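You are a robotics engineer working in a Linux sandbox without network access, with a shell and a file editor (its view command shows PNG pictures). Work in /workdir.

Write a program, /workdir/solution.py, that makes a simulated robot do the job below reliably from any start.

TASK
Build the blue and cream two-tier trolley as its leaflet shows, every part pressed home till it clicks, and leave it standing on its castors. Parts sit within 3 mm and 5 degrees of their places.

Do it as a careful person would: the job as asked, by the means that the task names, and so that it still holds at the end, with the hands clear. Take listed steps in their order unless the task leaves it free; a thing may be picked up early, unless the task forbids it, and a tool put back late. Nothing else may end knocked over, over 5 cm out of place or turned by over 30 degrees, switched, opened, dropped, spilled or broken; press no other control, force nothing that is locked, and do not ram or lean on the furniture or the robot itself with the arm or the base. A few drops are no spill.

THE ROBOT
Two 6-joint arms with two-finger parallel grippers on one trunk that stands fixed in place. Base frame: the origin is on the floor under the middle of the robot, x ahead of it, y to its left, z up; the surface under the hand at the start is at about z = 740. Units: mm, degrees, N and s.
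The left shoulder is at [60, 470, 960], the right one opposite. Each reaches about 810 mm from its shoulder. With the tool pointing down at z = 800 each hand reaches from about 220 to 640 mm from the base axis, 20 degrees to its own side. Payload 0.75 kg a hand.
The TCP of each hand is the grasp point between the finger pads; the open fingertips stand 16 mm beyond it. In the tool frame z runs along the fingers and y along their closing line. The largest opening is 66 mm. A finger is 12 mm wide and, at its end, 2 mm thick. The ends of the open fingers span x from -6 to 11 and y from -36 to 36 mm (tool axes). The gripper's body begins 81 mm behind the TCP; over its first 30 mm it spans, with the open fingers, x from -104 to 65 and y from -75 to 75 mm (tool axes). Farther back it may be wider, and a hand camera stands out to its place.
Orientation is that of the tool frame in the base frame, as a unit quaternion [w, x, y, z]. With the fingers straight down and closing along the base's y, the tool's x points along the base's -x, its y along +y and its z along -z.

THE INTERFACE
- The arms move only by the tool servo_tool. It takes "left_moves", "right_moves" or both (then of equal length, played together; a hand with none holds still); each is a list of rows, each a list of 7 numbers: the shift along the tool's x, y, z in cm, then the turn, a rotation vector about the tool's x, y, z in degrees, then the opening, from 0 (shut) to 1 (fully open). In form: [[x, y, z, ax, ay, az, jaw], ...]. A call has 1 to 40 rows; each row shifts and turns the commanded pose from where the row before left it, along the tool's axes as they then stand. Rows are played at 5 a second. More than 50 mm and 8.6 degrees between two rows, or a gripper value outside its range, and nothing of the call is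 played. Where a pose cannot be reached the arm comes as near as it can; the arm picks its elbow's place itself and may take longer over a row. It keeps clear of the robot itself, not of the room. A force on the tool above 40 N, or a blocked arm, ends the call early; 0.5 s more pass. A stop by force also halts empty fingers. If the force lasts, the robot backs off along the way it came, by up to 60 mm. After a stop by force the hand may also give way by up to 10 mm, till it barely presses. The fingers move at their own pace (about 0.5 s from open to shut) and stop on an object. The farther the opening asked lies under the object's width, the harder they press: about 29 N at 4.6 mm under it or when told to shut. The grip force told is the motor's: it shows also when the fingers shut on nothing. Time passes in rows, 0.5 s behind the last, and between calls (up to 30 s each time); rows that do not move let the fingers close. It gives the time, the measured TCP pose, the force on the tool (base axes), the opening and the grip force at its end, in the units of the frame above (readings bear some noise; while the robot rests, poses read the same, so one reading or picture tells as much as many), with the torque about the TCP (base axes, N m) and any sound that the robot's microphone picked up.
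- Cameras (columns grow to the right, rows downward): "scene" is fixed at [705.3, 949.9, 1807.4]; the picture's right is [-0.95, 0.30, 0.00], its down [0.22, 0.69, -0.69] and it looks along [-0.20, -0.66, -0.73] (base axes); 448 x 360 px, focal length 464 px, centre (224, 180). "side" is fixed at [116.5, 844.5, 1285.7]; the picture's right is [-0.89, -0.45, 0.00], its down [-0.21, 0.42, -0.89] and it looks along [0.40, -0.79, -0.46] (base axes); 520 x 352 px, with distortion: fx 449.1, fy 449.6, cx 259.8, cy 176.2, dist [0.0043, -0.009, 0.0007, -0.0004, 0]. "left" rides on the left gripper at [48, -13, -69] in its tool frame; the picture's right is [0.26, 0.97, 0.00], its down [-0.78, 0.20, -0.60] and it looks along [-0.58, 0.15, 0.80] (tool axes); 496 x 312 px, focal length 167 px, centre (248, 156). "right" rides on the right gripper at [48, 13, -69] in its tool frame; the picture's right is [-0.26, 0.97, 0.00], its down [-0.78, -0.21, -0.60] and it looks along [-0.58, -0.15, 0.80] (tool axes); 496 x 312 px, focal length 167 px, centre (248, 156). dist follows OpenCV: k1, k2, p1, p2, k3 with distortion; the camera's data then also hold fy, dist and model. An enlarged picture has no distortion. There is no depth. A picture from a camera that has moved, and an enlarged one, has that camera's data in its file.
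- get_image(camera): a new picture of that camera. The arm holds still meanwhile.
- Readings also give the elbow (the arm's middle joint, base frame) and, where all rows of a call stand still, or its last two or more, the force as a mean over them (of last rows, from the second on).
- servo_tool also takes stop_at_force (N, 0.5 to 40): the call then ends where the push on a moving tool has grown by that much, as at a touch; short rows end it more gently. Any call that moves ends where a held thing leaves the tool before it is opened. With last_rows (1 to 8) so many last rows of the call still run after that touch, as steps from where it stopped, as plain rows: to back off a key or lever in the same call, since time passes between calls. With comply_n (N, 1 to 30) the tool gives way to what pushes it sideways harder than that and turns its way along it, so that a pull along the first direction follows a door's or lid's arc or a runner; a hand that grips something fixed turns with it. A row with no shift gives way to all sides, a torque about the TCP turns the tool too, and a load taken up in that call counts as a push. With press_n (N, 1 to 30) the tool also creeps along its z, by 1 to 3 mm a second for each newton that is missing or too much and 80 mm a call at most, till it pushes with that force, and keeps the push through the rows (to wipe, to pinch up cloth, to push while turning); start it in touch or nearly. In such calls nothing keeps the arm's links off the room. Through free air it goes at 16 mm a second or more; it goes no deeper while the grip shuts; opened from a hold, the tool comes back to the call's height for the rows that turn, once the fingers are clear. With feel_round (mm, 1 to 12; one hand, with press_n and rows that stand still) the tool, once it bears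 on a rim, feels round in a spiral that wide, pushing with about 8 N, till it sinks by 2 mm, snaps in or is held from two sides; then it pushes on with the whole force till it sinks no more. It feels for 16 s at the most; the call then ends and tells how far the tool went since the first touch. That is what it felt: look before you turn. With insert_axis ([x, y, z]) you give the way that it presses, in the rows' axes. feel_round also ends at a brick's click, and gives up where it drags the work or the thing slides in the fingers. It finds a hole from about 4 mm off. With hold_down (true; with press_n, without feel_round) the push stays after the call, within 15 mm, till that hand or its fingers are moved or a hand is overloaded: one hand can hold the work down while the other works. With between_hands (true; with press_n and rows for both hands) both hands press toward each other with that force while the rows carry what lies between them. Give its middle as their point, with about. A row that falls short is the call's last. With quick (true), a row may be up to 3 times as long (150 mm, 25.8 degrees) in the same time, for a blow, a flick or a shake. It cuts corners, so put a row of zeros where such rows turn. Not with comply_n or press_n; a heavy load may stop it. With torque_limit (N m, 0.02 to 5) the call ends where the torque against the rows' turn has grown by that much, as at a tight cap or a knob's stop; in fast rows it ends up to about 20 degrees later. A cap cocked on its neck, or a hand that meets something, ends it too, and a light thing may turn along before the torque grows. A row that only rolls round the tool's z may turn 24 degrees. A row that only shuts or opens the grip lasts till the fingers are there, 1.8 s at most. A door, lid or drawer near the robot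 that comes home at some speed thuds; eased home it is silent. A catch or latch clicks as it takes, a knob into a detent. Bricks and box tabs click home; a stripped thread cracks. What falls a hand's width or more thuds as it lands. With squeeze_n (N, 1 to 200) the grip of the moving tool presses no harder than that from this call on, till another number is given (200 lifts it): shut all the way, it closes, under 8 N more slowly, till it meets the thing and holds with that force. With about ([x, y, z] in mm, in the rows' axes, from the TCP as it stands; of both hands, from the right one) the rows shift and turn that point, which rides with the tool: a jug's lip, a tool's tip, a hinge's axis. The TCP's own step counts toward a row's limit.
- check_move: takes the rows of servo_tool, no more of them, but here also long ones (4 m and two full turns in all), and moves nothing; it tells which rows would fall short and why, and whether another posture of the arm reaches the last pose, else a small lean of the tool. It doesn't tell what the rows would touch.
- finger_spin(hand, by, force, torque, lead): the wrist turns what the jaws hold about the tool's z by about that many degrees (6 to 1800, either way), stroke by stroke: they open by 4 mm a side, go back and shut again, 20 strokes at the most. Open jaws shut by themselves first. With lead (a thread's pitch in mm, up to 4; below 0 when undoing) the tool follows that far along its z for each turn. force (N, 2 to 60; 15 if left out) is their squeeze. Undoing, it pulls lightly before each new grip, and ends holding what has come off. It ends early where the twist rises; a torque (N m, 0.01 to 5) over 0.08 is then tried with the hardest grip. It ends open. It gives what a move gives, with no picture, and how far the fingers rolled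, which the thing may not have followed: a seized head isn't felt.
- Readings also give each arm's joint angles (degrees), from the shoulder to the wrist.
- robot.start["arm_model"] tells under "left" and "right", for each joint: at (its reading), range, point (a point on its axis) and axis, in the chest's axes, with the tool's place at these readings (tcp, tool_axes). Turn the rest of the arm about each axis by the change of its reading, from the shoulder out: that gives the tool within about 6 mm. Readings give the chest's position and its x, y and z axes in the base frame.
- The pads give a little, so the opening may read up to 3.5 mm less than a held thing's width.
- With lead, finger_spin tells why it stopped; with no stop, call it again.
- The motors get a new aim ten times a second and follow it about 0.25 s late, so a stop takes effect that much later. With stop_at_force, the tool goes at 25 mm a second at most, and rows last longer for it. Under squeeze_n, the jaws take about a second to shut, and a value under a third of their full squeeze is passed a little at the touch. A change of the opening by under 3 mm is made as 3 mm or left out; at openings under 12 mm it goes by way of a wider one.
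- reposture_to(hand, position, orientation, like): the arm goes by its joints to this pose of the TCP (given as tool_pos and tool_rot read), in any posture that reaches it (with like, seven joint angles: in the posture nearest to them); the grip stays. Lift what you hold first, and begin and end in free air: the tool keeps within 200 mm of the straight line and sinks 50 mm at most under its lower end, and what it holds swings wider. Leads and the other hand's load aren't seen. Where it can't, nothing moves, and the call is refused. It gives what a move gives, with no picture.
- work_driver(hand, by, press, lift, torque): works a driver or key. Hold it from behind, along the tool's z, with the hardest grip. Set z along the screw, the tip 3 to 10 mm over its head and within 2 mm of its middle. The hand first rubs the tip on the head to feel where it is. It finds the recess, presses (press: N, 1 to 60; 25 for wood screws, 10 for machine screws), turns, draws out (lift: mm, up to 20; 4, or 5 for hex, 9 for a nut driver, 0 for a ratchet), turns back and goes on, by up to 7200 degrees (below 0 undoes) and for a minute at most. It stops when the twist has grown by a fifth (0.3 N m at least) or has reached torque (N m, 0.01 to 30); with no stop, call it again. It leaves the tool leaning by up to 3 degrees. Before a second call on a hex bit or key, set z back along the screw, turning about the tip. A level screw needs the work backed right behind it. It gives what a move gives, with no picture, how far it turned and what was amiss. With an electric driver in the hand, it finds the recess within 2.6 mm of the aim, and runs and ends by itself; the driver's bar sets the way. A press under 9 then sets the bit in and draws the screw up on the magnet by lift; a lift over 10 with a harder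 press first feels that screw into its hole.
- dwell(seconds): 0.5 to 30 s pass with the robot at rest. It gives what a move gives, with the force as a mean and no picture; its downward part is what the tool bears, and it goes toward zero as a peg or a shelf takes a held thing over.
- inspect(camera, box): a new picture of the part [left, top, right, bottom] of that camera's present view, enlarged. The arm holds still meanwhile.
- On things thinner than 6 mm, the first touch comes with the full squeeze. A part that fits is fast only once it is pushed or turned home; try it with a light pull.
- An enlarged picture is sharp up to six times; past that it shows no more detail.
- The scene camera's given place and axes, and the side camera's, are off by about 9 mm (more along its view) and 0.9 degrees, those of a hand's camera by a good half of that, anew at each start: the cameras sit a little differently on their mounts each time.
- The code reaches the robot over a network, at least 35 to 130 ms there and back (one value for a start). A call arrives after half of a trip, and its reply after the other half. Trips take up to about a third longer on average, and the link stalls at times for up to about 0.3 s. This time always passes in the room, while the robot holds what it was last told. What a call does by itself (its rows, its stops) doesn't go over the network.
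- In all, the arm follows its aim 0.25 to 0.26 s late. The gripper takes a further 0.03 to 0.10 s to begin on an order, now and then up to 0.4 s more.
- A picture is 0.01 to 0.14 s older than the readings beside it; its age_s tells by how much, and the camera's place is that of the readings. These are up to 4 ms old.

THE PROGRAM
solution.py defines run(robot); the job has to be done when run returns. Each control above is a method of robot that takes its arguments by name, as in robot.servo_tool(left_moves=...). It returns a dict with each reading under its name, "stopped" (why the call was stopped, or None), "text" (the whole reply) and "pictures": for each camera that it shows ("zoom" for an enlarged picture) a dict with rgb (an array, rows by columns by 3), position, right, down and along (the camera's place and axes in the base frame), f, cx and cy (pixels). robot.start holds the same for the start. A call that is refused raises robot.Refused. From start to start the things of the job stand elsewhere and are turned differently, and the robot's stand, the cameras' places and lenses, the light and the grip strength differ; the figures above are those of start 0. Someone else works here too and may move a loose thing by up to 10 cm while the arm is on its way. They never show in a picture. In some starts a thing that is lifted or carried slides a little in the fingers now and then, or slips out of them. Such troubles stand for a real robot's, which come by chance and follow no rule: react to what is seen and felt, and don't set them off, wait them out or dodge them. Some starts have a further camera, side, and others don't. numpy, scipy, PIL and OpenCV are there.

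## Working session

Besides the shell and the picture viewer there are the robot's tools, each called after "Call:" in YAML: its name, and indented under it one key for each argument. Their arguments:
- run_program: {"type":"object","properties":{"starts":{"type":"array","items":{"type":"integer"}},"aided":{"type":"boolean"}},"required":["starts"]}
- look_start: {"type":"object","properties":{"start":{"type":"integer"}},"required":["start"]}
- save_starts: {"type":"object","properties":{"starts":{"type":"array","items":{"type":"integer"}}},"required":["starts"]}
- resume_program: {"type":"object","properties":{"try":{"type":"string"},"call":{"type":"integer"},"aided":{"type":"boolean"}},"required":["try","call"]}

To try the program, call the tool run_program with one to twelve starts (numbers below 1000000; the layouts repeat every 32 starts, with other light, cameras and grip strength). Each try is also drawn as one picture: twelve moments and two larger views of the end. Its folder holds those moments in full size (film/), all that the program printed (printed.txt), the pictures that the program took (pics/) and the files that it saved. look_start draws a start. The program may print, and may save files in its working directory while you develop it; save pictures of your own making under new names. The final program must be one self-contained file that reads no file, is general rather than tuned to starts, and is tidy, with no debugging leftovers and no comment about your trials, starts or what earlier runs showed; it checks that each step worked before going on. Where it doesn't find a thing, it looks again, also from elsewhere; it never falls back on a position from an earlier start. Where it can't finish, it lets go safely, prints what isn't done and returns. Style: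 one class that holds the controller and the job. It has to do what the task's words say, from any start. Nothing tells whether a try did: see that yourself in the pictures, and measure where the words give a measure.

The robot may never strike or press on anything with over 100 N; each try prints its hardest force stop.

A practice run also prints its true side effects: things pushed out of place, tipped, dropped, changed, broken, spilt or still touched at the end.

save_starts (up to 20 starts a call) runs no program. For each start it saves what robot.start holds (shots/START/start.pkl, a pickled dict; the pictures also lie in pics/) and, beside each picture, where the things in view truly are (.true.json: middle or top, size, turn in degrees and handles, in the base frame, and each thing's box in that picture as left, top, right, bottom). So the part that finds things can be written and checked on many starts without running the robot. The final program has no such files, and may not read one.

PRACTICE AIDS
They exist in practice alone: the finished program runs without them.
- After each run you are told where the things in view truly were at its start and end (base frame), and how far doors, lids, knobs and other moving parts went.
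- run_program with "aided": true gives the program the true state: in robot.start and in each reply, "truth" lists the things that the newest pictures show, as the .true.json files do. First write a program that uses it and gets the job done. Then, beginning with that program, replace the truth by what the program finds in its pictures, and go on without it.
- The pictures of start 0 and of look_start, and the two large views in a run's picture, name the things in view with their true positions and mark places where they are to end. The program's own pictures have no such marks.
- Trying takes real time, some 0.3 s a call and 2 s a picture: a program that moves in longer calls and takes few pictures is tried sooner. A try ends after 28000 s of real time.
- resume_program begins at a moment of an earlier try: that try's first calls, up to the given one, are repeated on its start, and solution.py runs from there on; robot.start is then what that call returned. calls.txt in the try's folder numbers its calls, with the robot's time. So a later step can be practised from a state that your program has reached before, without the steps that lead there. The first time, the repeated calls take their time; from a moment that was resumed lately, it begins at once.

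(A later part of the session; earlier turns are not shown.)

```bash
cd /workdir && ls && wc -l src/*.py && cat mk.sh && cat devb.py && cat solution.py
```

```text
__pycache__
core.py
core3.py
dev.py
devb.py
main.py
mk.sh
mont.py
pics
rep.sh
runs
shots
show.py
sil.py
solution.py
src
start0
tmp
truth.py
vis0.py
  237 src/10_math.py
  125 src/20_pattern.py
  288 src/30_parts.py
  339 src/50_control.py
  343 src/60_survey.py
  405 src/70_handle.py
    3 src/90_run.py
 1740 total
#!/bin/bash
cd /workdir && cat src/[0-9]*.py > main.py && python3 -c "import main"
import sys,pickle,time,traceback,os
from main import *
np.set_printoptions(precision=2,suppress=True,linewidth=190)
class Spy:
    def __init__(s,robot): s._r=robot; s.start=robot.start; s.Refused=robot.Refused; s.calls=[]; s.truth=None; s.n=0
    def __getattr__(s,n):
        def f(**k):
            s.n+=1
            try: r=getattr(s._r,n)(**k)
            except s.Refused as e: s.owner.note('REFUSED',n,e,np.array(k.get('like',0))); raise
            if r.get('pictures'): s.truth=r.get('truth')
            if r.get('stopped'): s.owner.note('STOPPED',n,r['stopped'])
            ex=[l for l in r['text'].split('\n') if n not in('get_image','inspect') and not l.startswith(('left','right','chest','t:','truth'))]
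            if ex: s.owner.note('TEXT',ex)
            return r
        return f
class Dev(TrolleyBuilder):
    def __init__(s,robot):
        spy=Spy(robot); spy.owner=s; s.views=[]; s.tag=''; s.out=open('notes.txt','w'); s.t0=time.time()
        if robot.start['t']>0: spy.start=pickle.load(open('/workdir/shots/0/start.pkl','rb'))
        super().__init__(spy); s.reading=spy.start=robot.start
    def note(s,*a): print('[%d t%.0f v%d]'%(s.robot.n,s.reading['t'],len(s.views)),*[round(float(x),2) if isinstance(x,(float,np.floating)) else x for x in a],file=s.out,flush=True)
    def picture(s,*a,**k):
        V=super().picture(*a,**k); V.truth=s.robot.truth; V.tag=s.tag or sys._getframe(2 if sys._getframe(1).f_code.co_name=='look' else 1).f_code.co_name; V.n=s.robot.n; V.solids=dict(s.solids); s.views.append(V); return V
    def state(s): return {k:v for k,v in s.__dict__.items() if k not in('robot','reading','views','out','t0','tag')}
    def save(s):
        pickle.dump(dict(log=[Record(**{**{k:v for k,v in vars(V).items() if k not in('evidence','covered','edges')},'rgb':np.clip(V.rgb+.5,0,255).astype(np.uint8)}) for V in s.views],state=s.state(),start=s.robot.start),open('log.pkl','wb'))
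        s.note('real %.0f s cpu %.0f s'%(time.time()-s.t0,time.process_time()))
    def mark(s,name):
        pickle.dump(s.state(),open('state_%s_%d.pkl'%(name,s.robot.n),'wb')); s.note('MARK',name)
def go(robot,job,cls=Dev):
    s=cls(robot)
    try: job(s)
    except Exception: s.note(traceback.format_exc()); print(traceback.format_exc()[-600:])
    finally: s.save()
def castor_truth(L,near):
    c=min((t for t in L if t['name']=='blue castor'),key=lambda t:norm(np.array(t['centre'])-near)); p=np.array(c['centre'])
    sw=min((t for t in L if 'swivel' in t['name']),key=lambda t:norm(np.array(t['pivot'])-p)); wh=[t for t in L if t['name']==sw['name'].replace('swivel','wheel')][0]
    z=unit(sw['axis']); d=np.array(wh['pivot'])-p; z=z*np.sign(z@d); x=unit(np.cross(wh['axis'],z)); x=x*np.sign(x@d)
    R=np.c_[x,np.cross(z,x),z]; return frame(R,(p-9*z+wh['pivot']-R@[8.5,0,36.3])/2)
def load(run):
    D=pickle.load(open('/workdir/runs/'+run+'/log.pkl','rb')); s=TrolleyBuilder.__new__(TrolleyBuilder); s.__dict__.update(D['state']); s.reading=D['start']
    for V in D['log']: V.rgb=V.rgb.astype(np.float32)
    return s,D['log']
def overlay(V,T,kind,edges=True):
    im=np.clip(255*(np.clip(V.rgb,0,255)/255)**.6,0,255).astype(np.uint8).copy()
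    if edges and hasattr(V,'edges'):
        for u,v in V.edges: cv2.circle(im,(int(u),int(v)),1,(0,255,0),-1)
    for T in (T if isinstance(T,list) else [T]):
        for piece in SHAPES[kind]:
            hull=cv2.convexHull(np.round((np.clip(project(V,place(T,piece)),-4000,4000)-.5)*8).astype(np.int32)); cv2.polylines(im,[hull],True,(255,0,0),1,cv2.LINE_AA,shift=3)
    return im
def resume(s,run,n):
    import glob
    keep=dict(s.solids)
    s.__dict__.update(pickle.load(open(glob.glob('/workdir/runs/%s/state_*_%d.pkl'%(run,n))[0],'rb'))); s.robot.n=n
    for k,v in keep.items(): s.solids.setdefault(k,v)
class Loud(Dev):
    def creep(s,hand,poses,point,*a,**k):
        for T in poses:
            r=super().creep(hand,[T],point,*a,**k); s.note('  creep',place(s.pose(hand),point)-place(T,point),rotvec((inv(T)@s.pose(hand))[:3,:3]),s.arms[hand].sense.round().astype(int),s.reading[hand+'_ft_force'])
            if not r: return r
        return True
import sys; sys.path.insert(0,'/workdir')
from devb import *
class D(Loud):
    def follow(s,paths,*a,**k):
        r=super().follow(paths,*a,**k)
        for h,P in paths.items(): s.note('   f',h,s.joints(h)-s.inverse(h,P[-1]),s.joints(h))
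        return r
def job(s):
    resume(s,'047_start0',554)
    s.fit_tube(0); s.mark('tube')
def run(robot): go(robot,job,D)
```

```bash
cd /workdir && cat src/10_math.py src/20_pattern.py
```

```text
"""Builds the two-tier trolley: castors, turn over, tubes, upper tray, end caps.

Lengths are in mm, angles in degrees and forces in N; a pose is a 4 x 4 matrix.
The arms calibrate themselves on the pinwheel pattern of the blue tray, and all
places are measured in the frame that results, with the table top at TABLE.
"""
from itertools import product
from types import SimpleNamespace as Record

import cv2
import numpy as np
from scipy.spatial import cKDTree
from scipy.spatial.transform import Rotation

X, Y, Z = np.eye(3)
HANDS = ("left", "right")
SIDE = {"left": 1, "right": -1}
OTHER = {"left": "right", "right": "left"}
TABLE = 740.0


# ---------------------------------------------------------------- geometry

def rot(vector):
    return Rotation.from_rotvec(np.asarray(vector, float), degrees=True).as_matrix()


def rotvec(R):
    return Rotation.from_matrix(R).as_rotvec(degrees=True)


def about(axis, angle):
    """Rotation matrices about coordinate axis 0, 1 or 2."""
    angle = np.radians(angle)
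    R = np.zeros(np.shape(angle) + (3, 3))
    i, j = (axis + 1) % 3, (axis + 2) % 3
    R[..., axis, axis] = 1
    R[..., i, i] = R[..., j, j] = np.cos(angle)
    R[..., j, i] = np.sin(angle)
    R[..., i, j] = -np.sin(angle)
    return R


def norm(v):
    return np.linalg.norm(v, axis=-1)


def unit(v):
    return np.asarray(v, float) / norm(v)[..., None]


def heading(v):
    return np.degrees(np.arctan2(v[..., 1], v[..., 0]))


def frame(R=np.eye(3), p=(0, 0, 0)):
    R, p = np.asarray(R, float), np.asarray(p, float)
    T = np.zeros(np.broadcast_shapes(R.shape[:-2], p.shape[:-1]) + (4, 4))
    T[..., :3, :3], T[..., :3, 3], T[..., 3, 3] = R, p, 1
    return T


def shift(p):
    return frame(p=p)


def turn(axis, angle):
    return frame(about(axis, angle))


def twist(x):
    return frame(rot(x[:3]), x[3:6])


def inv(T):
    R = np.swapaxes(T[..., :3, :3], -1, -2)
    return frame(R, -(R @ T[..., :3, 3:])[..., 0])


def place(T, points):
    """Points given in the axes of T (one pose or many), in the outer axes."""
    points = np.asarray(points, float)
    origin = T[..., None, :3, 3] if points.ndim > 1 else T[..., :3, 3]
    return points @ np.swapaxes(T[..., :3, :3], -1, -2) + origin


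def between(A, B, n):
    """n poses on the straight way from A (left out) to B."""
    s = np.arange(1, n + 1)[:, None] / n
    R = rot(s * rotvec(B[:3, :3] @ A[:3, :3].T)) @ A[:3, :3]
    return frame(R, A[:3, 3] + s * (B[:3, 3] - A[:3, 3]))


def squared(R):
    u, _, vt = np.linalg.svd(R)
    return u @ vt


def flat(xy, z=0.0):
    return np.c_[xy, np.full(len(xy), z)]


def grid(*values):
    """The columns of all combinations of the values."""
    return np.array(list(product(*values)), float).T


def box(T, size):
    return Record(T=T, half=np.array(size, float) / 2)


def box_distance(solid, points):
    d = np.abs((points - solid.T[:3, 3]) @ solid.T[:3, :3]) - solid.half
    return norm(np.maximum(d, 0)) + np.minimum(d.max(-1), 0)


def fit(residual, x, weights, scales, step=0.02):
    """Robust Gauss-Newton fit with a prior that pulls x to zero."""
    x, weights = np.array(x, float), np.asarray(weights, float)
    for scale in scales:
        r = residual(x)
        J = np.array([residual(x + d) - r for d in step * np.eye(len(x))]) / step
        Jw = J / (1 + (r / scale) ** 2) ** 2
        x -= np.linalg.solve(Jw @ J.T + np.diag(weights ** 2 + 1e-3), Jw @ r + weights ** 2 * x)
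    return x


# ---------------------------------------------------------------- the arms

UPPER_ARM, FOREARM, HAND = np.array([59.55, 0, 300]), 300.0, 199.75
JOINT_RANGE = np.array([[-172, 172], [-100, 67], [28, 172], [-168, 168], [-100, 121], [-168, 168]])
JOINT_SIGN = {"left": np.array([-1, 1, 1, -1, 1, -1]), "right": np.ones(6)}
SAG = np.array([0, 0.158, 0.17, 1.3, 1.1, 0])            # degrees per N m of own weight
GIVE = np.array([1.33, 0.21, 0.23, 3.0, 1.3, 3.0])       # degrees per N m of load
FRICTION = np.array([0.22, 0.25, 0.27, 0.1, 0.07, 0.26])  # degrees by which a joint trails,
DRAG = np.array([0, 0.064, 0.055, 0, 0, 0])               # and how many more per N m
STILL = np.array([0.015, 0.015, 0.025, 0.03, 0.02, 0.1])  # steps too small to turn a joint round for
OPENING = 66.0
PLATFORM = (410, 2000, 1690)  # what the arms stand on, as a box round the origin
IMAGE_SIZE = np.array([496, 312])


def chain(q):
    """Elbow, wrist and tool pose from the shoulder, for joint angles q."""
    base = about(2, q[..., 0])
    elbow = base @ about(1, q[..., 1]) @ UPPER_ARM
    forearm = base @ about(1, q[..., 1] + q[..., 2])
    wrist = elbow + FOREARM * forearm[..., 2]
    R = forearm @ about(2, q[..., 3]) @ about(1, q[..., 4]) @ about(2, q[..., 5])
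    return elbow, wrist, frame(R, wrist + HAND * R[..., 2])


def unchain(T, flip):
    """Joint angles for tool poses T (nan out of reach); flip is the sign of the wrist's bend."""
    R = T[..., :3, :3]
    wrist = T[..., :3, 3] - HAND * R[..., 2]
    upper, far = norm(UPPER_ARM), norm(wrist)
    crank = np.degrees(np.arctan2(UPPER_ARM[0], UPPER_ARM[2]))
    with np.errstate(invalid="ignore"):
        bend = np.arccos((far ** 2 - upper ** 2 - FOREARM ** 2) / (2 * upper * FOREARM))
        rise = np.arccos((far ** 2 + upper ** 2 - FOREARM ** 2) / (2 * upper * far))
    q1 = heading(wrist)
    q2 = np.degrees(np.arctan2(norm(wrist[..., :2]), wrist[..., 2]) - rise) - crank
    q3 = np.degrees(bend) + crank
    M = np.swapaxes(about(2, q1) @ about(1, q2 + q3), -1, -2) @ R
    q4 = heading(flip * M[..., :2, 2])
    q5 = np.degrees(np.arctan2(flip * norm(M[..., :2, 2]), M[..., 2, 2]))
    q6 = np.degrees(np.arctan2(flip * M[..., 2, 1], -flip * M[..., 2, 0]))
    return np.stack([q1, q2, q3, q4, q5, q6], -1)


def allowed(q):
    return ((q > JOINT_RANGE[:, 0]) & (q < JOINT_RANGE[:, 1])).all(-1)


def strain(q):
    """A cost for postures near full stretch, near a joint's end or with a straight wrist."""
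    ends = np.minimum(q - JOINT_RANGE[:, 0], JOINT_RANGE[:, 1] - q)
    bend = np.abs(q[..., 4])
    cost = 30 * (np.clip(1 - ends / [20, 20, 36, 20, 20, 20], 0, 1) ** 2).sum(-1) + 40 * np.clip(2 - bend / 18, 0, 2) ** 2
    return np.where(allowed(q) & (bend > 13), cost + 0.08 * np.abs(q[..., 3]), np.inf)


def weight_torque(q):
    """What the arm's own weight asks of each joint, in N m."""
    elbow, wrist, T = chain(q)
    pitch = about(2, q[..., 0])[..., 1]
    bend = (about(2, q[..., 0]) @ about(1, q[..., 1] + q[..., 2]) @ about(2, q[..., 3]))[..., 1]
    hand = 53 * T[..., :3, 2]
    forearm = hand + 1.2 * (wrist - elbow)
    moments = [0 * hand, forearm + 2.01 * elbow, forearm, hand, hand, 0 * hand]
    axes = [pitch, pitch, pitch, unit(wrist - elbow), bend, bend]
    return np.stack([9.81e-3 * (np.cross(Z, m) * a).sum(-1) for m, a in zip(moments, axes)], -1)


def jacobian(q, point):
    """How a point of the tool moves with each joint, in mm per degree."""
    p = place(chain(q + np.r_[np.zeros((1, 6)), 0.01 * np.eye(6)])[2], point)
    return (p[1:] - p[0]).T / 0.01


def torques(q, point, force):
    """What the joints must add, in N m, for a point of the tool to exert a force."""
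    return np.degrees(force @ jacobian(q, point)) / 1000


def command_for(q, sense, load=0):
    """What the joints must be told so that, moving in that sense, they reach q and exert a load."""
    weight = weight_torque(q)
    return q - SAG * weight + GIVE * load + sense * (FRICTION + DRAG * np.abs(load - weight))


def camera_mount(hand):
    s = SIDE[hand]
    axes = [[0.2565 * s, 0.9665, 0], [-0.776, 0.205 * s, -0.5965], [-0.576, 0.1543 * s, 0.8025]]
    return frame(squared(np.array(axes).T), [48, -13.3 * s, -69.5])


def pointing(yaw, tilt, roll=0):
    """Tool axes: fingers down, then tilted toward the heading yaw, then rolled about themselves."""
    return about(2, yaw) @ about(1, -np.asarray(tilt)) @ np.diag([-1.0, 1, -1]) @ about(2, roll)


def hand_spheres(hand, opening):
    """Spheres (x, y, z, radius) that cover the gripper, with a margin that grows from the tips."""
    spheres = []
    for z, side in product((15, 11, 6, 0, -8, -18, -30, -44, -60), (1, -1)):
        radius = np.interp(z, [-60, -30, 0, 15], [13, 10.5, 3.2, 1.2])
        low, high = np.interp(z, [-60, -30, 15], [-24, -18, -2.5]), np.interp(z, [-60, -30, 15], [31, 20, 9.5])
        y = side * (opening / 2 + radius + 0.05 * (16 - z))
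        for x in np.linspace(low + radius, high - radius, 3):
            spheres.append([x, y, z, radius + 0.04 * (15 - z)])
    spheres += [[x, y, -96, 29] for x, y in product((-13, 13), (-54, -27, 0, 27, 54))]
    spheres += [[50, y - 13 * SIDE[hand], -82, 24] for y in (-10, 10)]
    spheres += [[-55, 0, -114, 33], [-84, 0, -118, 33], [0, 0, -135, 40], [0, 0, -170, 40]]
    return np.array(spheres)


# ---------------------------------------------------------------- the trays
# A tray's frame lies in the middle of its underside: x along it, z toward its rim.

TRAY = np.array([298.0, 177.0, 34.0])
FLOOR = 2.5  # where the pattern seems to lie when it is seen from the open side
SOCKETS = np.array([[x, y, 0] for x, y in product((140.3, -140.3), (79.6, -79.6))])
WALLS = np.array([147.8, 87.3])
CASTOR_HEIGHT = 35.1
PITCH = np.array([33.84, 30.82])
PETALS = 9.15 * about(2, 32.5 + 90 * np.arange(4))[:, :2, 0]
CELLS = np.array(list(product(range(-8, 16), range(-8, 13), range(4))))
LATTICE = (CELLS[:, :2] - [3.5, 2]) * PITCH + PETALS[CELLS[:, 2]]
LATTICE_TREE = cKDTree(LATTICE)


def punched(i, j):
    """Whether the floor has a pinwheel in cell (i, j)."""
    return (i >= 0) & (i < 8) & (j >= 0) & (j < 5) & ~((j == 2) & ((i == 3) | (i == 4)))


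def tray_box(T):
    return box(T @ shift(Z * TRAY[2] / 2), TRAY)


def project(view, points):
    p = place(inv(view.T), points)
    return view.centre + view.f * p[..., :2] / np.maximum(p[..., 2:], 1)


def onto(view, plane, pixels):
    """Where the pixels' rays meet the plane z = 0 of a frame, in that frame."""
    T = inv(plane) @ view.T
    rays = flat((pixels - view.centre) / view.f, 1) @ T[:3, :3].T
    return (T[:3, 3] - rays * (T[2, 3] / rays[:, 2:]))[:, :2]


def rectify(view, plane, extent, scale):
    """The picture as it lies on a plane, within +-extent, and where it covers the plane."""
    u, v = np.meshgrid(*(np.arange(-e, e, 1 / scale, dtype=np.float32) for e in extent))
    T = (inv(view.T) @ plane).astype(np.float32)
    x, y, z = (T[i, 0] * u + T[i, 1] * v + T[i, 3] for i in range(3))
    u, v = (np.float32(c - 0.5) + np.float32(view.f) * a / np.maximum(z, 1) for c, a in zip(view.centre, (x, y)))
    height, width = view.rgb.shape[:2]
    seen = (z > 20) & (u > 0) & (u < width - 1) & (v > 0) & (v < height - 1)
    image = cv2.remap(view.rgb, np.clip(u, -1, width), np.clip(v, -1, height), cv2.INTER_LINEAR,
                      borderMode=cv2.BORDER_REPLICATE)
    return image.astype(np.float32), seen


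def refine_plane(view, plane, points, pixels):
    K = np.array([[view.f, 0, view.centre[0]], [0, view.f, view.centre[1]], [0, 0, 1]])
    T = inv(view.T) @ plane
    r, t = cv2.solvePnPRefineLM(flat(points), np.ascontiguousarray(pixels), K, None,
                                cv2.Rodrigues(T[:3, :3])[0], T[:3, 3:].copy())
    return view.T @ frame(cv2.Rodrigues(r)[0], t.ravel())


def petal_spots(view, plane, extent=(230, 230), scale=1.5):
    """The middles of petal-sized dark spots, on the plane."""
    image, seen = rectify(view, plane, extent, scale)
    light = cv2.GaussianBlur(image[..., 2], (0, 0), 0.7)
    ground = cv2.morphologyEx(light, cv2.MORPH_CLOSE, np.ones((int(11 * scale) | 1,) * 2))
    dark = (light < 0.78 * (ground + 1)) | ~seen
    _, _, stats, middles = cv2.connectedComponentsWithStats(dark.astype(np.uint8), connectivity=4)
    area = stats[:, 4] / scale ** 2
    return middles[(area > 22) & (area < 100) & (stats[:, 2:4].max(1) < 17 * scale)] / scale - extent


def seed_lattice(spots, tree, seed):
    """Lays the lattice on the spots round one of them: (pose in the plane, spots, lattice points)."""
    near = np.array(tree.query_ball_point(spots[seed], 42))
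    offsets = (spots[near] - spots[seed]) @ [1, 1j]
    best, least = None, np.inf
    for neighbour, petal, way in product(tree.query(spots[seed], 3)[1][1:], (0, 1), (1, -1)):
        home = LATTICE[(CELLS == [3, 2, petal]).all(1)][0]
        spin = (PETALS[(petal + way) % 4] - PETALS[petal]) @ [1, 1j] / ((spots[neighbour] - spots[seed]) @ [1, 1j])
        turned = offsets * spin / abs(spin)
        miss, index = LATTICE_TREE.query(np.c_[turned.real, turned.imag] + home)
        if (miss < 5).sum() < 8:
            continue
        affine = np.linalg.lstsq(flat(spots[near][miss < 5], 1), LATTICE[index[miss < 5]], rcond=None)[0]
        miss, index = LATTICE_TREE.query(flat(spots[near], 1) @ affine)
        cost = np.minimum(miss, 3).mean() + 8 * np.abs(np.linalg.svd(affine[:2])[1] - 1).sum()
        if cost < least and (miss < 3).sum() >= 8:
            pose = shift([*spots[seed], 0]) @ turn(2, -np.degrees(np.angle(spin))) @ shift([*-home, 0])
            best, least = (pose, near[miss < 3], index[miss < 3]), cost
    return best


def find_pattern(view, guess):
    """The pose of a tray's pattern near the plane of guess, or None."""
    spots = petal_spots(view, guess)
    if len(spots) < 20:
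        return None
    pixels, tree = project(view, place(guess, flat(spots))), cKDTree(spots)
    regular = np.abs(tree.query(spots, 3)[0][:, 1:] - 13).max(1) < 2.5
    crowd = regular * np.array([len(near) for near in tree.query_ball_point(spots, 36)])
    used, cells, pose = np.zeros(len(spots), bool), None, None
    for seed in np.argsort(-crowd)[:10]:
        start = None if used[seed] or used.mean() > 0.7 else seed_lattice(spots, tree, seed)
        if start is None:
            continue
        T = refine_plane(view, guess @ start[0], LATTICE[start[2]], pixels[start[1]])
        for radius, tolerance in ((60, 3), (90, 3), (140, 2.5), (400, 2.5), (400, 1.3)):
            miss, index = LATTICE_TREE.query(onto(view, T, pixels))
            good = (miss < tolerance) & (norm(spots - spots[seed]) < radius)
            if good.sum() < 8:
                break
            T = refine_plane(view, T, LATTICE[index[good]], pixels[good])
        if good.sum() > max(used.sum(), 19):
            used, cells, pose = good, index[good], T
    if pose is None:
        return None
    (i, j), expected = CELLS[cells, :2].T, place(inv(pose), guess[:3, 3])[:2]
    ranking = sorted(((punched(i - a, j - b).sum() - norm(PITCH * [a, b] - expected) / 25, a, b)
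                      for a, b in product(range(-5, 6), range(-4, 5))), reverse=True)
    score, a, b = ranking[0]
    inside = punched(i - a, j - b)
    points, pixels = LATTICE[cells[inside]] - PITCH * [a, b], pixels[used][inside]
    pose = refine_plane(view, pose @ shift([*PITCH * [a, b], 0]), points, pixels)
    if pose[:3, 0] @ guess[:3, 0] < 0:
        pose, points = pose @ turn(2, 180), -points
    return Record(T=pose, points=points, pixels=pixels, view=view, lead=score - ranking[1][0])
```

```bash
cd /workdir && cat src/30_parts.py
```

```text
def level(T, height):
    """The pose of a tray that lies flat at that height, either way up."""
    return frame(about(2, heading(T[:3, 0])) @ about(0, 180 * (T[2, 2] < 0)), [*T[:2, 3], height])


# ---------------------------------------------------------------- the small parts
# A part's frame lies at the end that goes into a socket, z along the part. A castor's wheel
# trails toward x and turns about y. Shapes are lists of convex pieces.

def lathe(*profile, arc=(0, 345), n=24):
    circle = about(2, np.linspace(*arc, n))[:, :2, 0]
    return np.vstack([flat(radius * circle, z) for radius, z in profile])


AXLE = np.array([8.5, 0, 36.3])
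WHEEL = frame(np.c_[X, Z, -Y], AXLE)
TUBE_LENGTH, TUBE_PITCH, TUBE_REST_HEIGHT = 180.0, 45.0, 22.0
END_FOR_END = shift(Z * TUBE_LENGTH) @ turn(0, 180)
SHAPES = {
    "castor": [lathe((5.4, 0), (6.2, 1.2), (6.2, 15)), lathe((7.85, 15), (7.85, 18)), lathe((6.9, 18), (6.9, 32)),
               place(WHEEL, lathe((13, -11.9), (13.8, -11), (13.8, 11), (13, 11.9))),
               place(WHEEL, lathe((16.1, -10.5), (16.1, 10.5), arc=(-177, -10), n=12))],
    "cap": [lathe((5.4, 0), (6.2, 1.2), (6.2, 9)), lathe((9.1, 9), (9.1, 17.5), (7, 22))],
    "tube": [lathe((6.2, 0), (6.2, TUBE_LENGTH))]}
MIDDLE = {"castor": np.array([5, 0, 28.0]), "cap": np.array([0, 0, 14.0]), "tube": Z * TUBE_LENGTH / 2}
RESTS = {  # the ways in which a part comes to lie
    "castor": [about(1, pitch) for pitch in (59, -91, 0, 15, 35)] + [about(0, 90), about(0, -90)],
    "cap": [about(1, 90), np.eye(3), about(1, 180)]}
BLOCKS = {"cap strip": (50, (200, 44, 14)), "castor block": (60, (236, 56, 22))}  # hole pitch, size
TRAY_BLUE = np.array([0.70, 1, 1.22])
FINGER = ((18, -4, 11, 4), (-30, -20, 21, 24), (-50, -26, 33, 31), (-75, -32, 33, 38))  # z, x range, thickness
CALIBRATION_VIEWS = (  # yaw, tilt and roll of the left tool, and the camera's distance
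    (0, 0, 0, 230), (10, 25, -30, 260), (-30, 30, 40, 210), (-45, 45, 0, 300), (-50, 80, 25, 260),
    (-85, 70, -50, 250), (-80, 25, 20, 200), (-140, 10, 0, 240), (-100, -15, 0, 170), (-60, 0, 60, 280),
    (-40, 15, -70, 170), (-10, 50, 60, 220))


def part_box(kind, T):
    points = np.vstack(SHAPES[kind])
    return box(T @ shift((points.min(0) + points.max(0)) / 2), np.ptp(points, axis=0) - 2)


def corners(solid, margin=0):
    return place(solid.T, grid((1, -1), (1, -1), (1, -1)).T * (solid.half + margin))


def paint(image, pixels, value=1):
    """Fills the convex hull of the pixels."""
    hull = cv2.convexHull(np.round((np.clip(pixels, -4000, 4000) - 0.5) * 8).astype(np.int32))
    cv2.fillConvexPoly(image, hull, value, shift=3)


def hues(rgb, blur=0.8):
    """Red over green and green over blue, as logarithms, and the brightness."""
    light = np.log(cv2.GaussianBlur(rgb.astype(np.float32), (0, 0), blur) + 4)
    return light[..., 0] - light[..., 1], light[..., 1] - light[..., 2], np.exp(light[..., 1])


def blueness(rgb):
    """From -1 on wood, paper and cream plastic to 1 on blue plastic."""
    red, green, _ = hues(rgb)
    return np.clip(-(red + green + 0.12) / 0.12, -1, 1)


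def partness(rgb):
    """Like blueness, but it takes in the castors' dark grey hubs and cuts edges in their middle."""
    r, g, b = cv2.split(cv2.GaussianBlur(rgb.astype(np.float32), (0, 0), 0.9))
    share = np.interp(r, [60, 110], [0.82, 1.05]).astype(np.float32)
    return np.clip((b - share * r - 2) / (0.1 * r + 4), -1, 1)


def creamness(rgb, wood=0.115):
    """From -1 on wood and blue plastic to 1 on cream plastic."""
    red, green, _ = hues(rgb)
    return np.clip(np.minimum((wood - red) / 0.06, (green - 0.07) / 0.06), -1, 1)


def bar(length, width, yaw, reach, at=(0, 0)):
    """A square picture, reach pixels from middle to edge, of a turned rectangle."""
    u, v = np.meshgrid(*[np.arange(-reach, reach + 1)] * 2)
    p = np.stack([u, v], -1) @ about(2, yaw)[:2, :2] - at
    return np.clip(np.array([length, width]) / 2 + 0.5 - np.abs(p), 0, 1).prod(-1).astype(np.float32)


def best_turns(image, kernel, yaws):
    """The best response of a turned kernel at each pixel, and the yaw that gives it."""
    responses = np.array([cv2.filter2D(image, -1, kernel(yaw), borderType=cv2.BORDER_CONSTANT) for yaw in yaws])
    return responses.max(0), np.asarray(yaws)[responses.argmax(0)]


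def edge_points(evidence, covered):
    """Points, finer than a pixel, where the evidence changes its sign."""
    contours, _ = cv2.findContours((evidence > 0).astype(np.uint8), cv2.RETR_LIST, cv2.CHAIN_APPROX_NONE)
    u, v = np.vstack([c[::3, 0] for c in contours if len(c) > 60] + [np.zeros((0, 2), int)]).T
    blocked = cv2.dilate(np.pad(covered[1:-1, 1:-1], 1, constant_values=True).astype(np.uint8), np.ones((7, 7)))
    u, v = u[blocked[v, u] == 0], v[blocked[v, u] == 0]
    slope = np.c_[cv2.Sobel(evidence, -1, 1, 0)[v, u], cv2.Sobel(evidence, -1, 0, 1)[v, u]] / 8
    steep = norm(slope)[:, None] + 1e-6
    return np.c_[u, v] + 0.5 - slope / steep * np.clip(evidence[v, u, None] / steep, 0, 1)


def outline_distance(view, T, shape, pixels):
    """How far the pixels lie outside the outline of a shape, in mm at the shape."""
    distances = []
    for piece in shape:
        hull = cv2.convexHull(project(view, place(T, piece)).astype(np.float32))[:, 0].astype(float)
        edges = np.roll(hull, -1, 0) - hull
        long = norm(edges) > 0.05
        normals = unit(edges[long]) @ [[0, -1], [1, 0]]
        distances.append((pixels @ normals.T - (hull[long] * normals).sum(1)).max(1))
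    return np.min(distances, 0) * place(inv(view.T), place(T, shape[-1].mean(0)))[2] / view.f


def fit_outline(views, T, kind, prior, reach=(3, 2, 1.2, 0.8)):
    """Moves a part, from T, until its outline lies on the edges in the views.

    The prior weighs turns about and shifts along the part's own axes.
    """
    def pose(x):
        return T @ shift(MIDDLE[kind]) @ twist(x) @ shift(-MIDDLE[kind])

    x = np.zeros(6)
    for limit in reach:
        near = [v.edges[np.abs(outline_distance(v, pose(x), SHAPES[kind], v.edges)) < 1.5 * limit] for v in views]
        x = fit(lambda x: np.concatenate([outline_distance(v, pose(x), SHAPES[kind], p) for v, p in zip(views, near)]),
                x, prior, [limit, limit], step=0.05)
    return pose(x)


def agreement(views, T, kind):
    """The mean evidence inside the outline of a part, over the views."""
    total, area = 0.0, 1.0
    for view in views:
        inside = np.zeros(view.evidence.shape, np.uint8)
        for piece in SHAPES[kind]:
            paint(inside, project(view, place(T, piece)))
        total += view.evidence[(inside > 0) & ~view.covered].sum()
        area += ((inside > 0) & ~view.covered).sum()
    return total / area


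def contour(view, T, kind):
    """Points of a part, in its own axes, that make its outline in a view, and the outline's normals there."""
    points, normals = [], []
    for piece in SHAPES[kind]:
        ends = piece[cv2.convexHull(project(view, place(T, piece)).astype(np.float32), returnPoints=False)[:, 0]]
        for a, b in zip(ends, np.roll(ends, -1, 0)):
            points += list(np.linspace(a, b, int(norm(b - a) / 2) + 1, endpoint=False))
            normal = unit(np.diff(project(view, place(T, [a, b])), axis=0)[0]) @ [[0, -1], [1, 0]]
            normals += [normal] * (len(points) - len(normals))
    pixels = project(view, place(T, points))
    u, v = np.clip(pixels, 0, np.array(view.covered.shape[::-1]) - 1).astype(int).T
    seen = (outline_distance(view, T, SHAPES[kind], pixels) > -0.2) & ~view.covered[v, u] & (norm(pixels - np.c_[u, v]) < 2)
    return np.array(points)[seen], np.array(normals)[seen]


def contrast(view, T, kind, poses, blur):
    """For each of the poses, which lie near T: how sharply the picture changes across the part's outline."""
    points, normals = contour(view, T, kind)
    sigma = blur * view.f / norm(T[:3, 3] - view.T[:3, 3])
    image = cv2.GaussianBlur(np.log(view.rgb + 10, dtype=np.float32), (0, 0), sigma) * np.float32(sigma / 8)
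    pixels = (project(view, place(poses, points)) - 0.5).astype(np.float32)
    dx, dy = (cv2.remap(cv2.Sobel(image, -1, *way), pixels, None, cv2.INTER_LINEAR) for way in ((1, 0), (0, 1)))
    across, along = (norm(dx * n[:, :1] + dy * n[:, 1:]) for n in (normals, normals @ [[0, -1], [1, 0]]))
    return np.maximum(across - 1.5 * along, 0) / (across + 0.04)


def track(views, T, kind):
    """Finds a part that may have slid or pivoted from T, in its x-z plane; with a score from 0 to 1."""
    for blur, step, counts in ((0.7, 1, (11, 0, 11, 2)), (0.4, 0.5, (3, 3, 3, 2)), (0.25, 0.2, (2, 2, 2, 2))):
        x, y, z, pivot = step * grid(*(range(-n, n + 1) for n in counts))
        poses = T @ frame(about(1, 3 * pivot), np.c_[x, y, z])
        score = np.hstack([contrast(view, T, kind, poses, blur) for view in views]).mean(1)
        best = np.argmax(score - (x ** 2 + z ** 2 + 4 * pivot ** 2 + 20 * y ** 2) / 4000)
        T = poses[best]
    return T, score[best]


def match_part(views, kind, point, floor):
    """The resting pose near a point whose outline covers most evidence, and how much that is in mm²."""
    plane, reach, play = shift([*point[:2], floor + 12]), 48, 24
    maps = []
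    for view in views:
        evidence = Record(**{**vars(view), "rgb": np.where(view.covered, 0, view.evidence).astype(np.float32)})
        image, seen = rectify(evidence, plane, (reach + play, reach + play), 1)
        maps.append(image * seen)
    best = (-np.inf, None)
    for rest, yaw in product(RESTS[kind], range(0, 360, 10)):
        if kind == "cap" and abs(rest[2, 2]) > 0.9 and yaw:
            continue
        T = frame(about(2, yaw) @ rest) @ shift(-MIDDLE[kind])
        T = shift([*point[:2], floor - place(T, np.vstack(SHAPES[kind]))[:, 2].min()]) @ T
        score = 0
        for view, image in zip(views, maps):
            shadow, eye = np.zeros((2 * reach, 2 * reach), np.float32), view.T[:3, 3] - plane[:3, 3]
            for piece in SHAPES[kind]:
                rays = place(T, piece) - view.T[:3, 3]
                paint(shadow, (eye - rays * eye[2] / rays[:, 2:])[:, :2] + reach + 0.5)
            score = score + cv2.matchTemplate(image, shadow, cv2.TM_CCORR) / len(views)
        _, top, _, at = cv2.minMaxLoc(score)
        if top > best[0]:
            best = (top, shift([at[0] - play, at[1] - play, 0]) @ T)
    return best


# ---------------------------------------------------------------- ways to hold things

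PAD = np.array([3.5, 0, 16])  # the middle of the fingertips' edge, in the tool's axes
HOLDS = {  # the opening for each hold, and the widths that it may read
    "wheel": (36, 19.5, 25), "stem": (24, 9, 16), "hood": (50, 26, 34), "cap": (27, 14.5, 19.5), "tube": (26, 9, 14),
    "wall": (24, 0.7, 5)}
SEAT = {"castor": 15, "cap": 9, "tube": 16}
FIRM_HOOK = np.array([  # a peg's way into a socket: ahead, up, its lean, and the force
    [-4, 9, 16, 0], [-4, 4, 16, 0], [-4, 1, 16, 1], [-4, -0.5, 16, 3], [-1, -1, 16, 4], [2, -1.5, 16, 4],
    [5, -2, 16, 4], [7, -2, 16, 4], [7, -2.5, 12, 4], [6, -3, 8, 4], [5, -4, 4, 4], [4, -5, 0, 4], [3, -7, 0, 4]])
LIGHT_HOOK = np.array([  # the same for a trolley that rolls away
    [-3, 10, 24, 0], [-3, 6, 24, 0], [-3, 3, 24, 0], [-3, 0.5, 24, 0], [-2, -1, 24, 0], [0, -1.5, 24, 0],
    [2, -2, 24, 0], [3, -2, 24, 0], [3, -3, 19, 0], [3, -4, 14, 0], [2.5, -5, 9, 0], [2, -6, 4, 0], [1.5, -8, 0, 0]])
HOOKS = {"castor": FIRM_HOOK, "tube": LIGHT_HOOK, "cap": LIGHT_HOOK}
PUSHES = ((9, 0, 0), (16, 0, 0), (22, 0, 0), (27, 0, 0), (25, 4, 0), (25, 0, 4), (25, -4, 0), (25, 0, -4), (31, 0, 0))


def upright(across, origin):
    """The frame with z up whose y lies along a level direction."""
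    return frame(about(2, heading(across) - 90), origin)


def fingers(pitch, flip, tips):
    """The tool pitched about y, with the middle of its fingertips at a point."""
    return frame(about(1, pitch) @ pointing(flip, 0), tips) @ shift(-PAD)


def slope(T):
    return np.degrees(np.arcsin(T[2, 2]))


def tube_grips(along, pitch, flip, depth):
    """Tool poses, in a tube's axes, that come from its x side and lean toward its upper end."""
    return shift(np.multiply.outer(along, Z)) @ turn(1, 90) @ fingers(-pitch, flip, -depth * Z)


def grasps(hold, T):
    """Tool poses that take a lying castor or cap by a hold, their costs, and the part's pose in the tool.

    A castor that is held by its wheel swings freely; its pose is then that of its axle, with z along the tool.
    """
    if hold == "wheel":
        pitch, flip, yaw, roll = grid(range(-50, 51, 10), (0, 180), (0, -12, 12, -24, 24), (0, -8, 8, -16, 16))
        grip = fingers(0, flip, -10 * Z)
        poses = upright(T[:3, 1], place(T, AXLE)) @ turn(2, yaw) @ turn(0, roll) @ turn(1, pitch) @ grip
        return poses, np.abs(yaw) + 1.5 * np.abs(roll) + pitch ** 2 / 80, inv(grip)
    if hold == "tube":
        end, along, pitch, flip, roll = grid((0, 1), (50, 57, 64, 75), (0, 10, 20, 30), (0, 180), (0, -15, 15))
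        lying = upright(np.cross(Z, T[:3, 2]), T[:3, 3]) @ turn(1, 90 - slope(T)) @ turn(2, 180)
        depth = min(place(T, MIDDLE["tube"])[2] - TABLE - 4, 9)
        grips = tube_grips(along, pitch, flip, depth)
        poses = lying @ np.array([np.eye(4), END_FOR_END])[end.astype(int)] @ turn(2, roll) @ grips
        return poses, along / 2 + np.abs(roll) - pitch, inv(grips)
    pitch, flip, yaw, roll = grid(range(-45, 51, 5), (0, 180), (0, -6, 6), (0, -6, 6))
    lean, tilt = np.radians(pitch + slope(T)), np.radians(pitch)
    if hold == "stem":
        along = 13.5 - 6.5 / np.cos(lean) - 4.8 * np.maximum(np.tan(lean), 0)
        cost = np.where(np.abs(pitch + slope(T) + 5) < 21, (pitch + slope(T)) ** 2 / 20, np.inf)
    else:
        along, cost = 10 + 6 * np.cos(tilt), 0 * pitch
    points = place(T, np.outer(along, Z))
    depth = np.minimum(points[:, 2] - TABLE - 1.2 - 6 * np.abs(np.sin(tilt)) - np.abs(roll) / 4, 6)
    sideways = -depth * np.tan(tilt) * (hold == "stem")
    grip = fingers(pitch, flip, np.c_[sideways, 0 * depth, -depth])
    poses = upright(np.cross(Z, T[:3, 2]), points) @ turn(2, yaw) @ turn(0, roll) @ grip
    cost = cost + 2 * np.abs(yaw) + 2 * np.abs(roll) + np.where(depth < 1.5, np.inf, 0)
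    return poses, cost, inv(grip) @ turn(1, 90 - slope(T)) @ shift(-np.outer(along, Z))


def wall_grips(x, y, pitch, flip):
    """Tool poses, in a tray's axes, that pinch the wall at (x, y) from the open side."""
    return frame(about(2, np.where(np.abs(y) < WALLS[1], 90, 0)), np.stack([x, y, 0 * x], -1)) @ fingers(pitch, flip, Z * 12)


HOOD_GRIPS = np.array([shift([8.3, 0, 30]) @ turn(0, lean) @ turn(2, flip) @ fingers(0, 0, -Z * 7)
                       for lean, flip in product((0, 15, -15, 30, -30), (90, -90))])


def approach(poses, back=(55, 20, 0)):
    """Ways that lead along the tool to the poses."""
    return poses[..., None, :, :] @ shift(-np.outer(back, Z))
```

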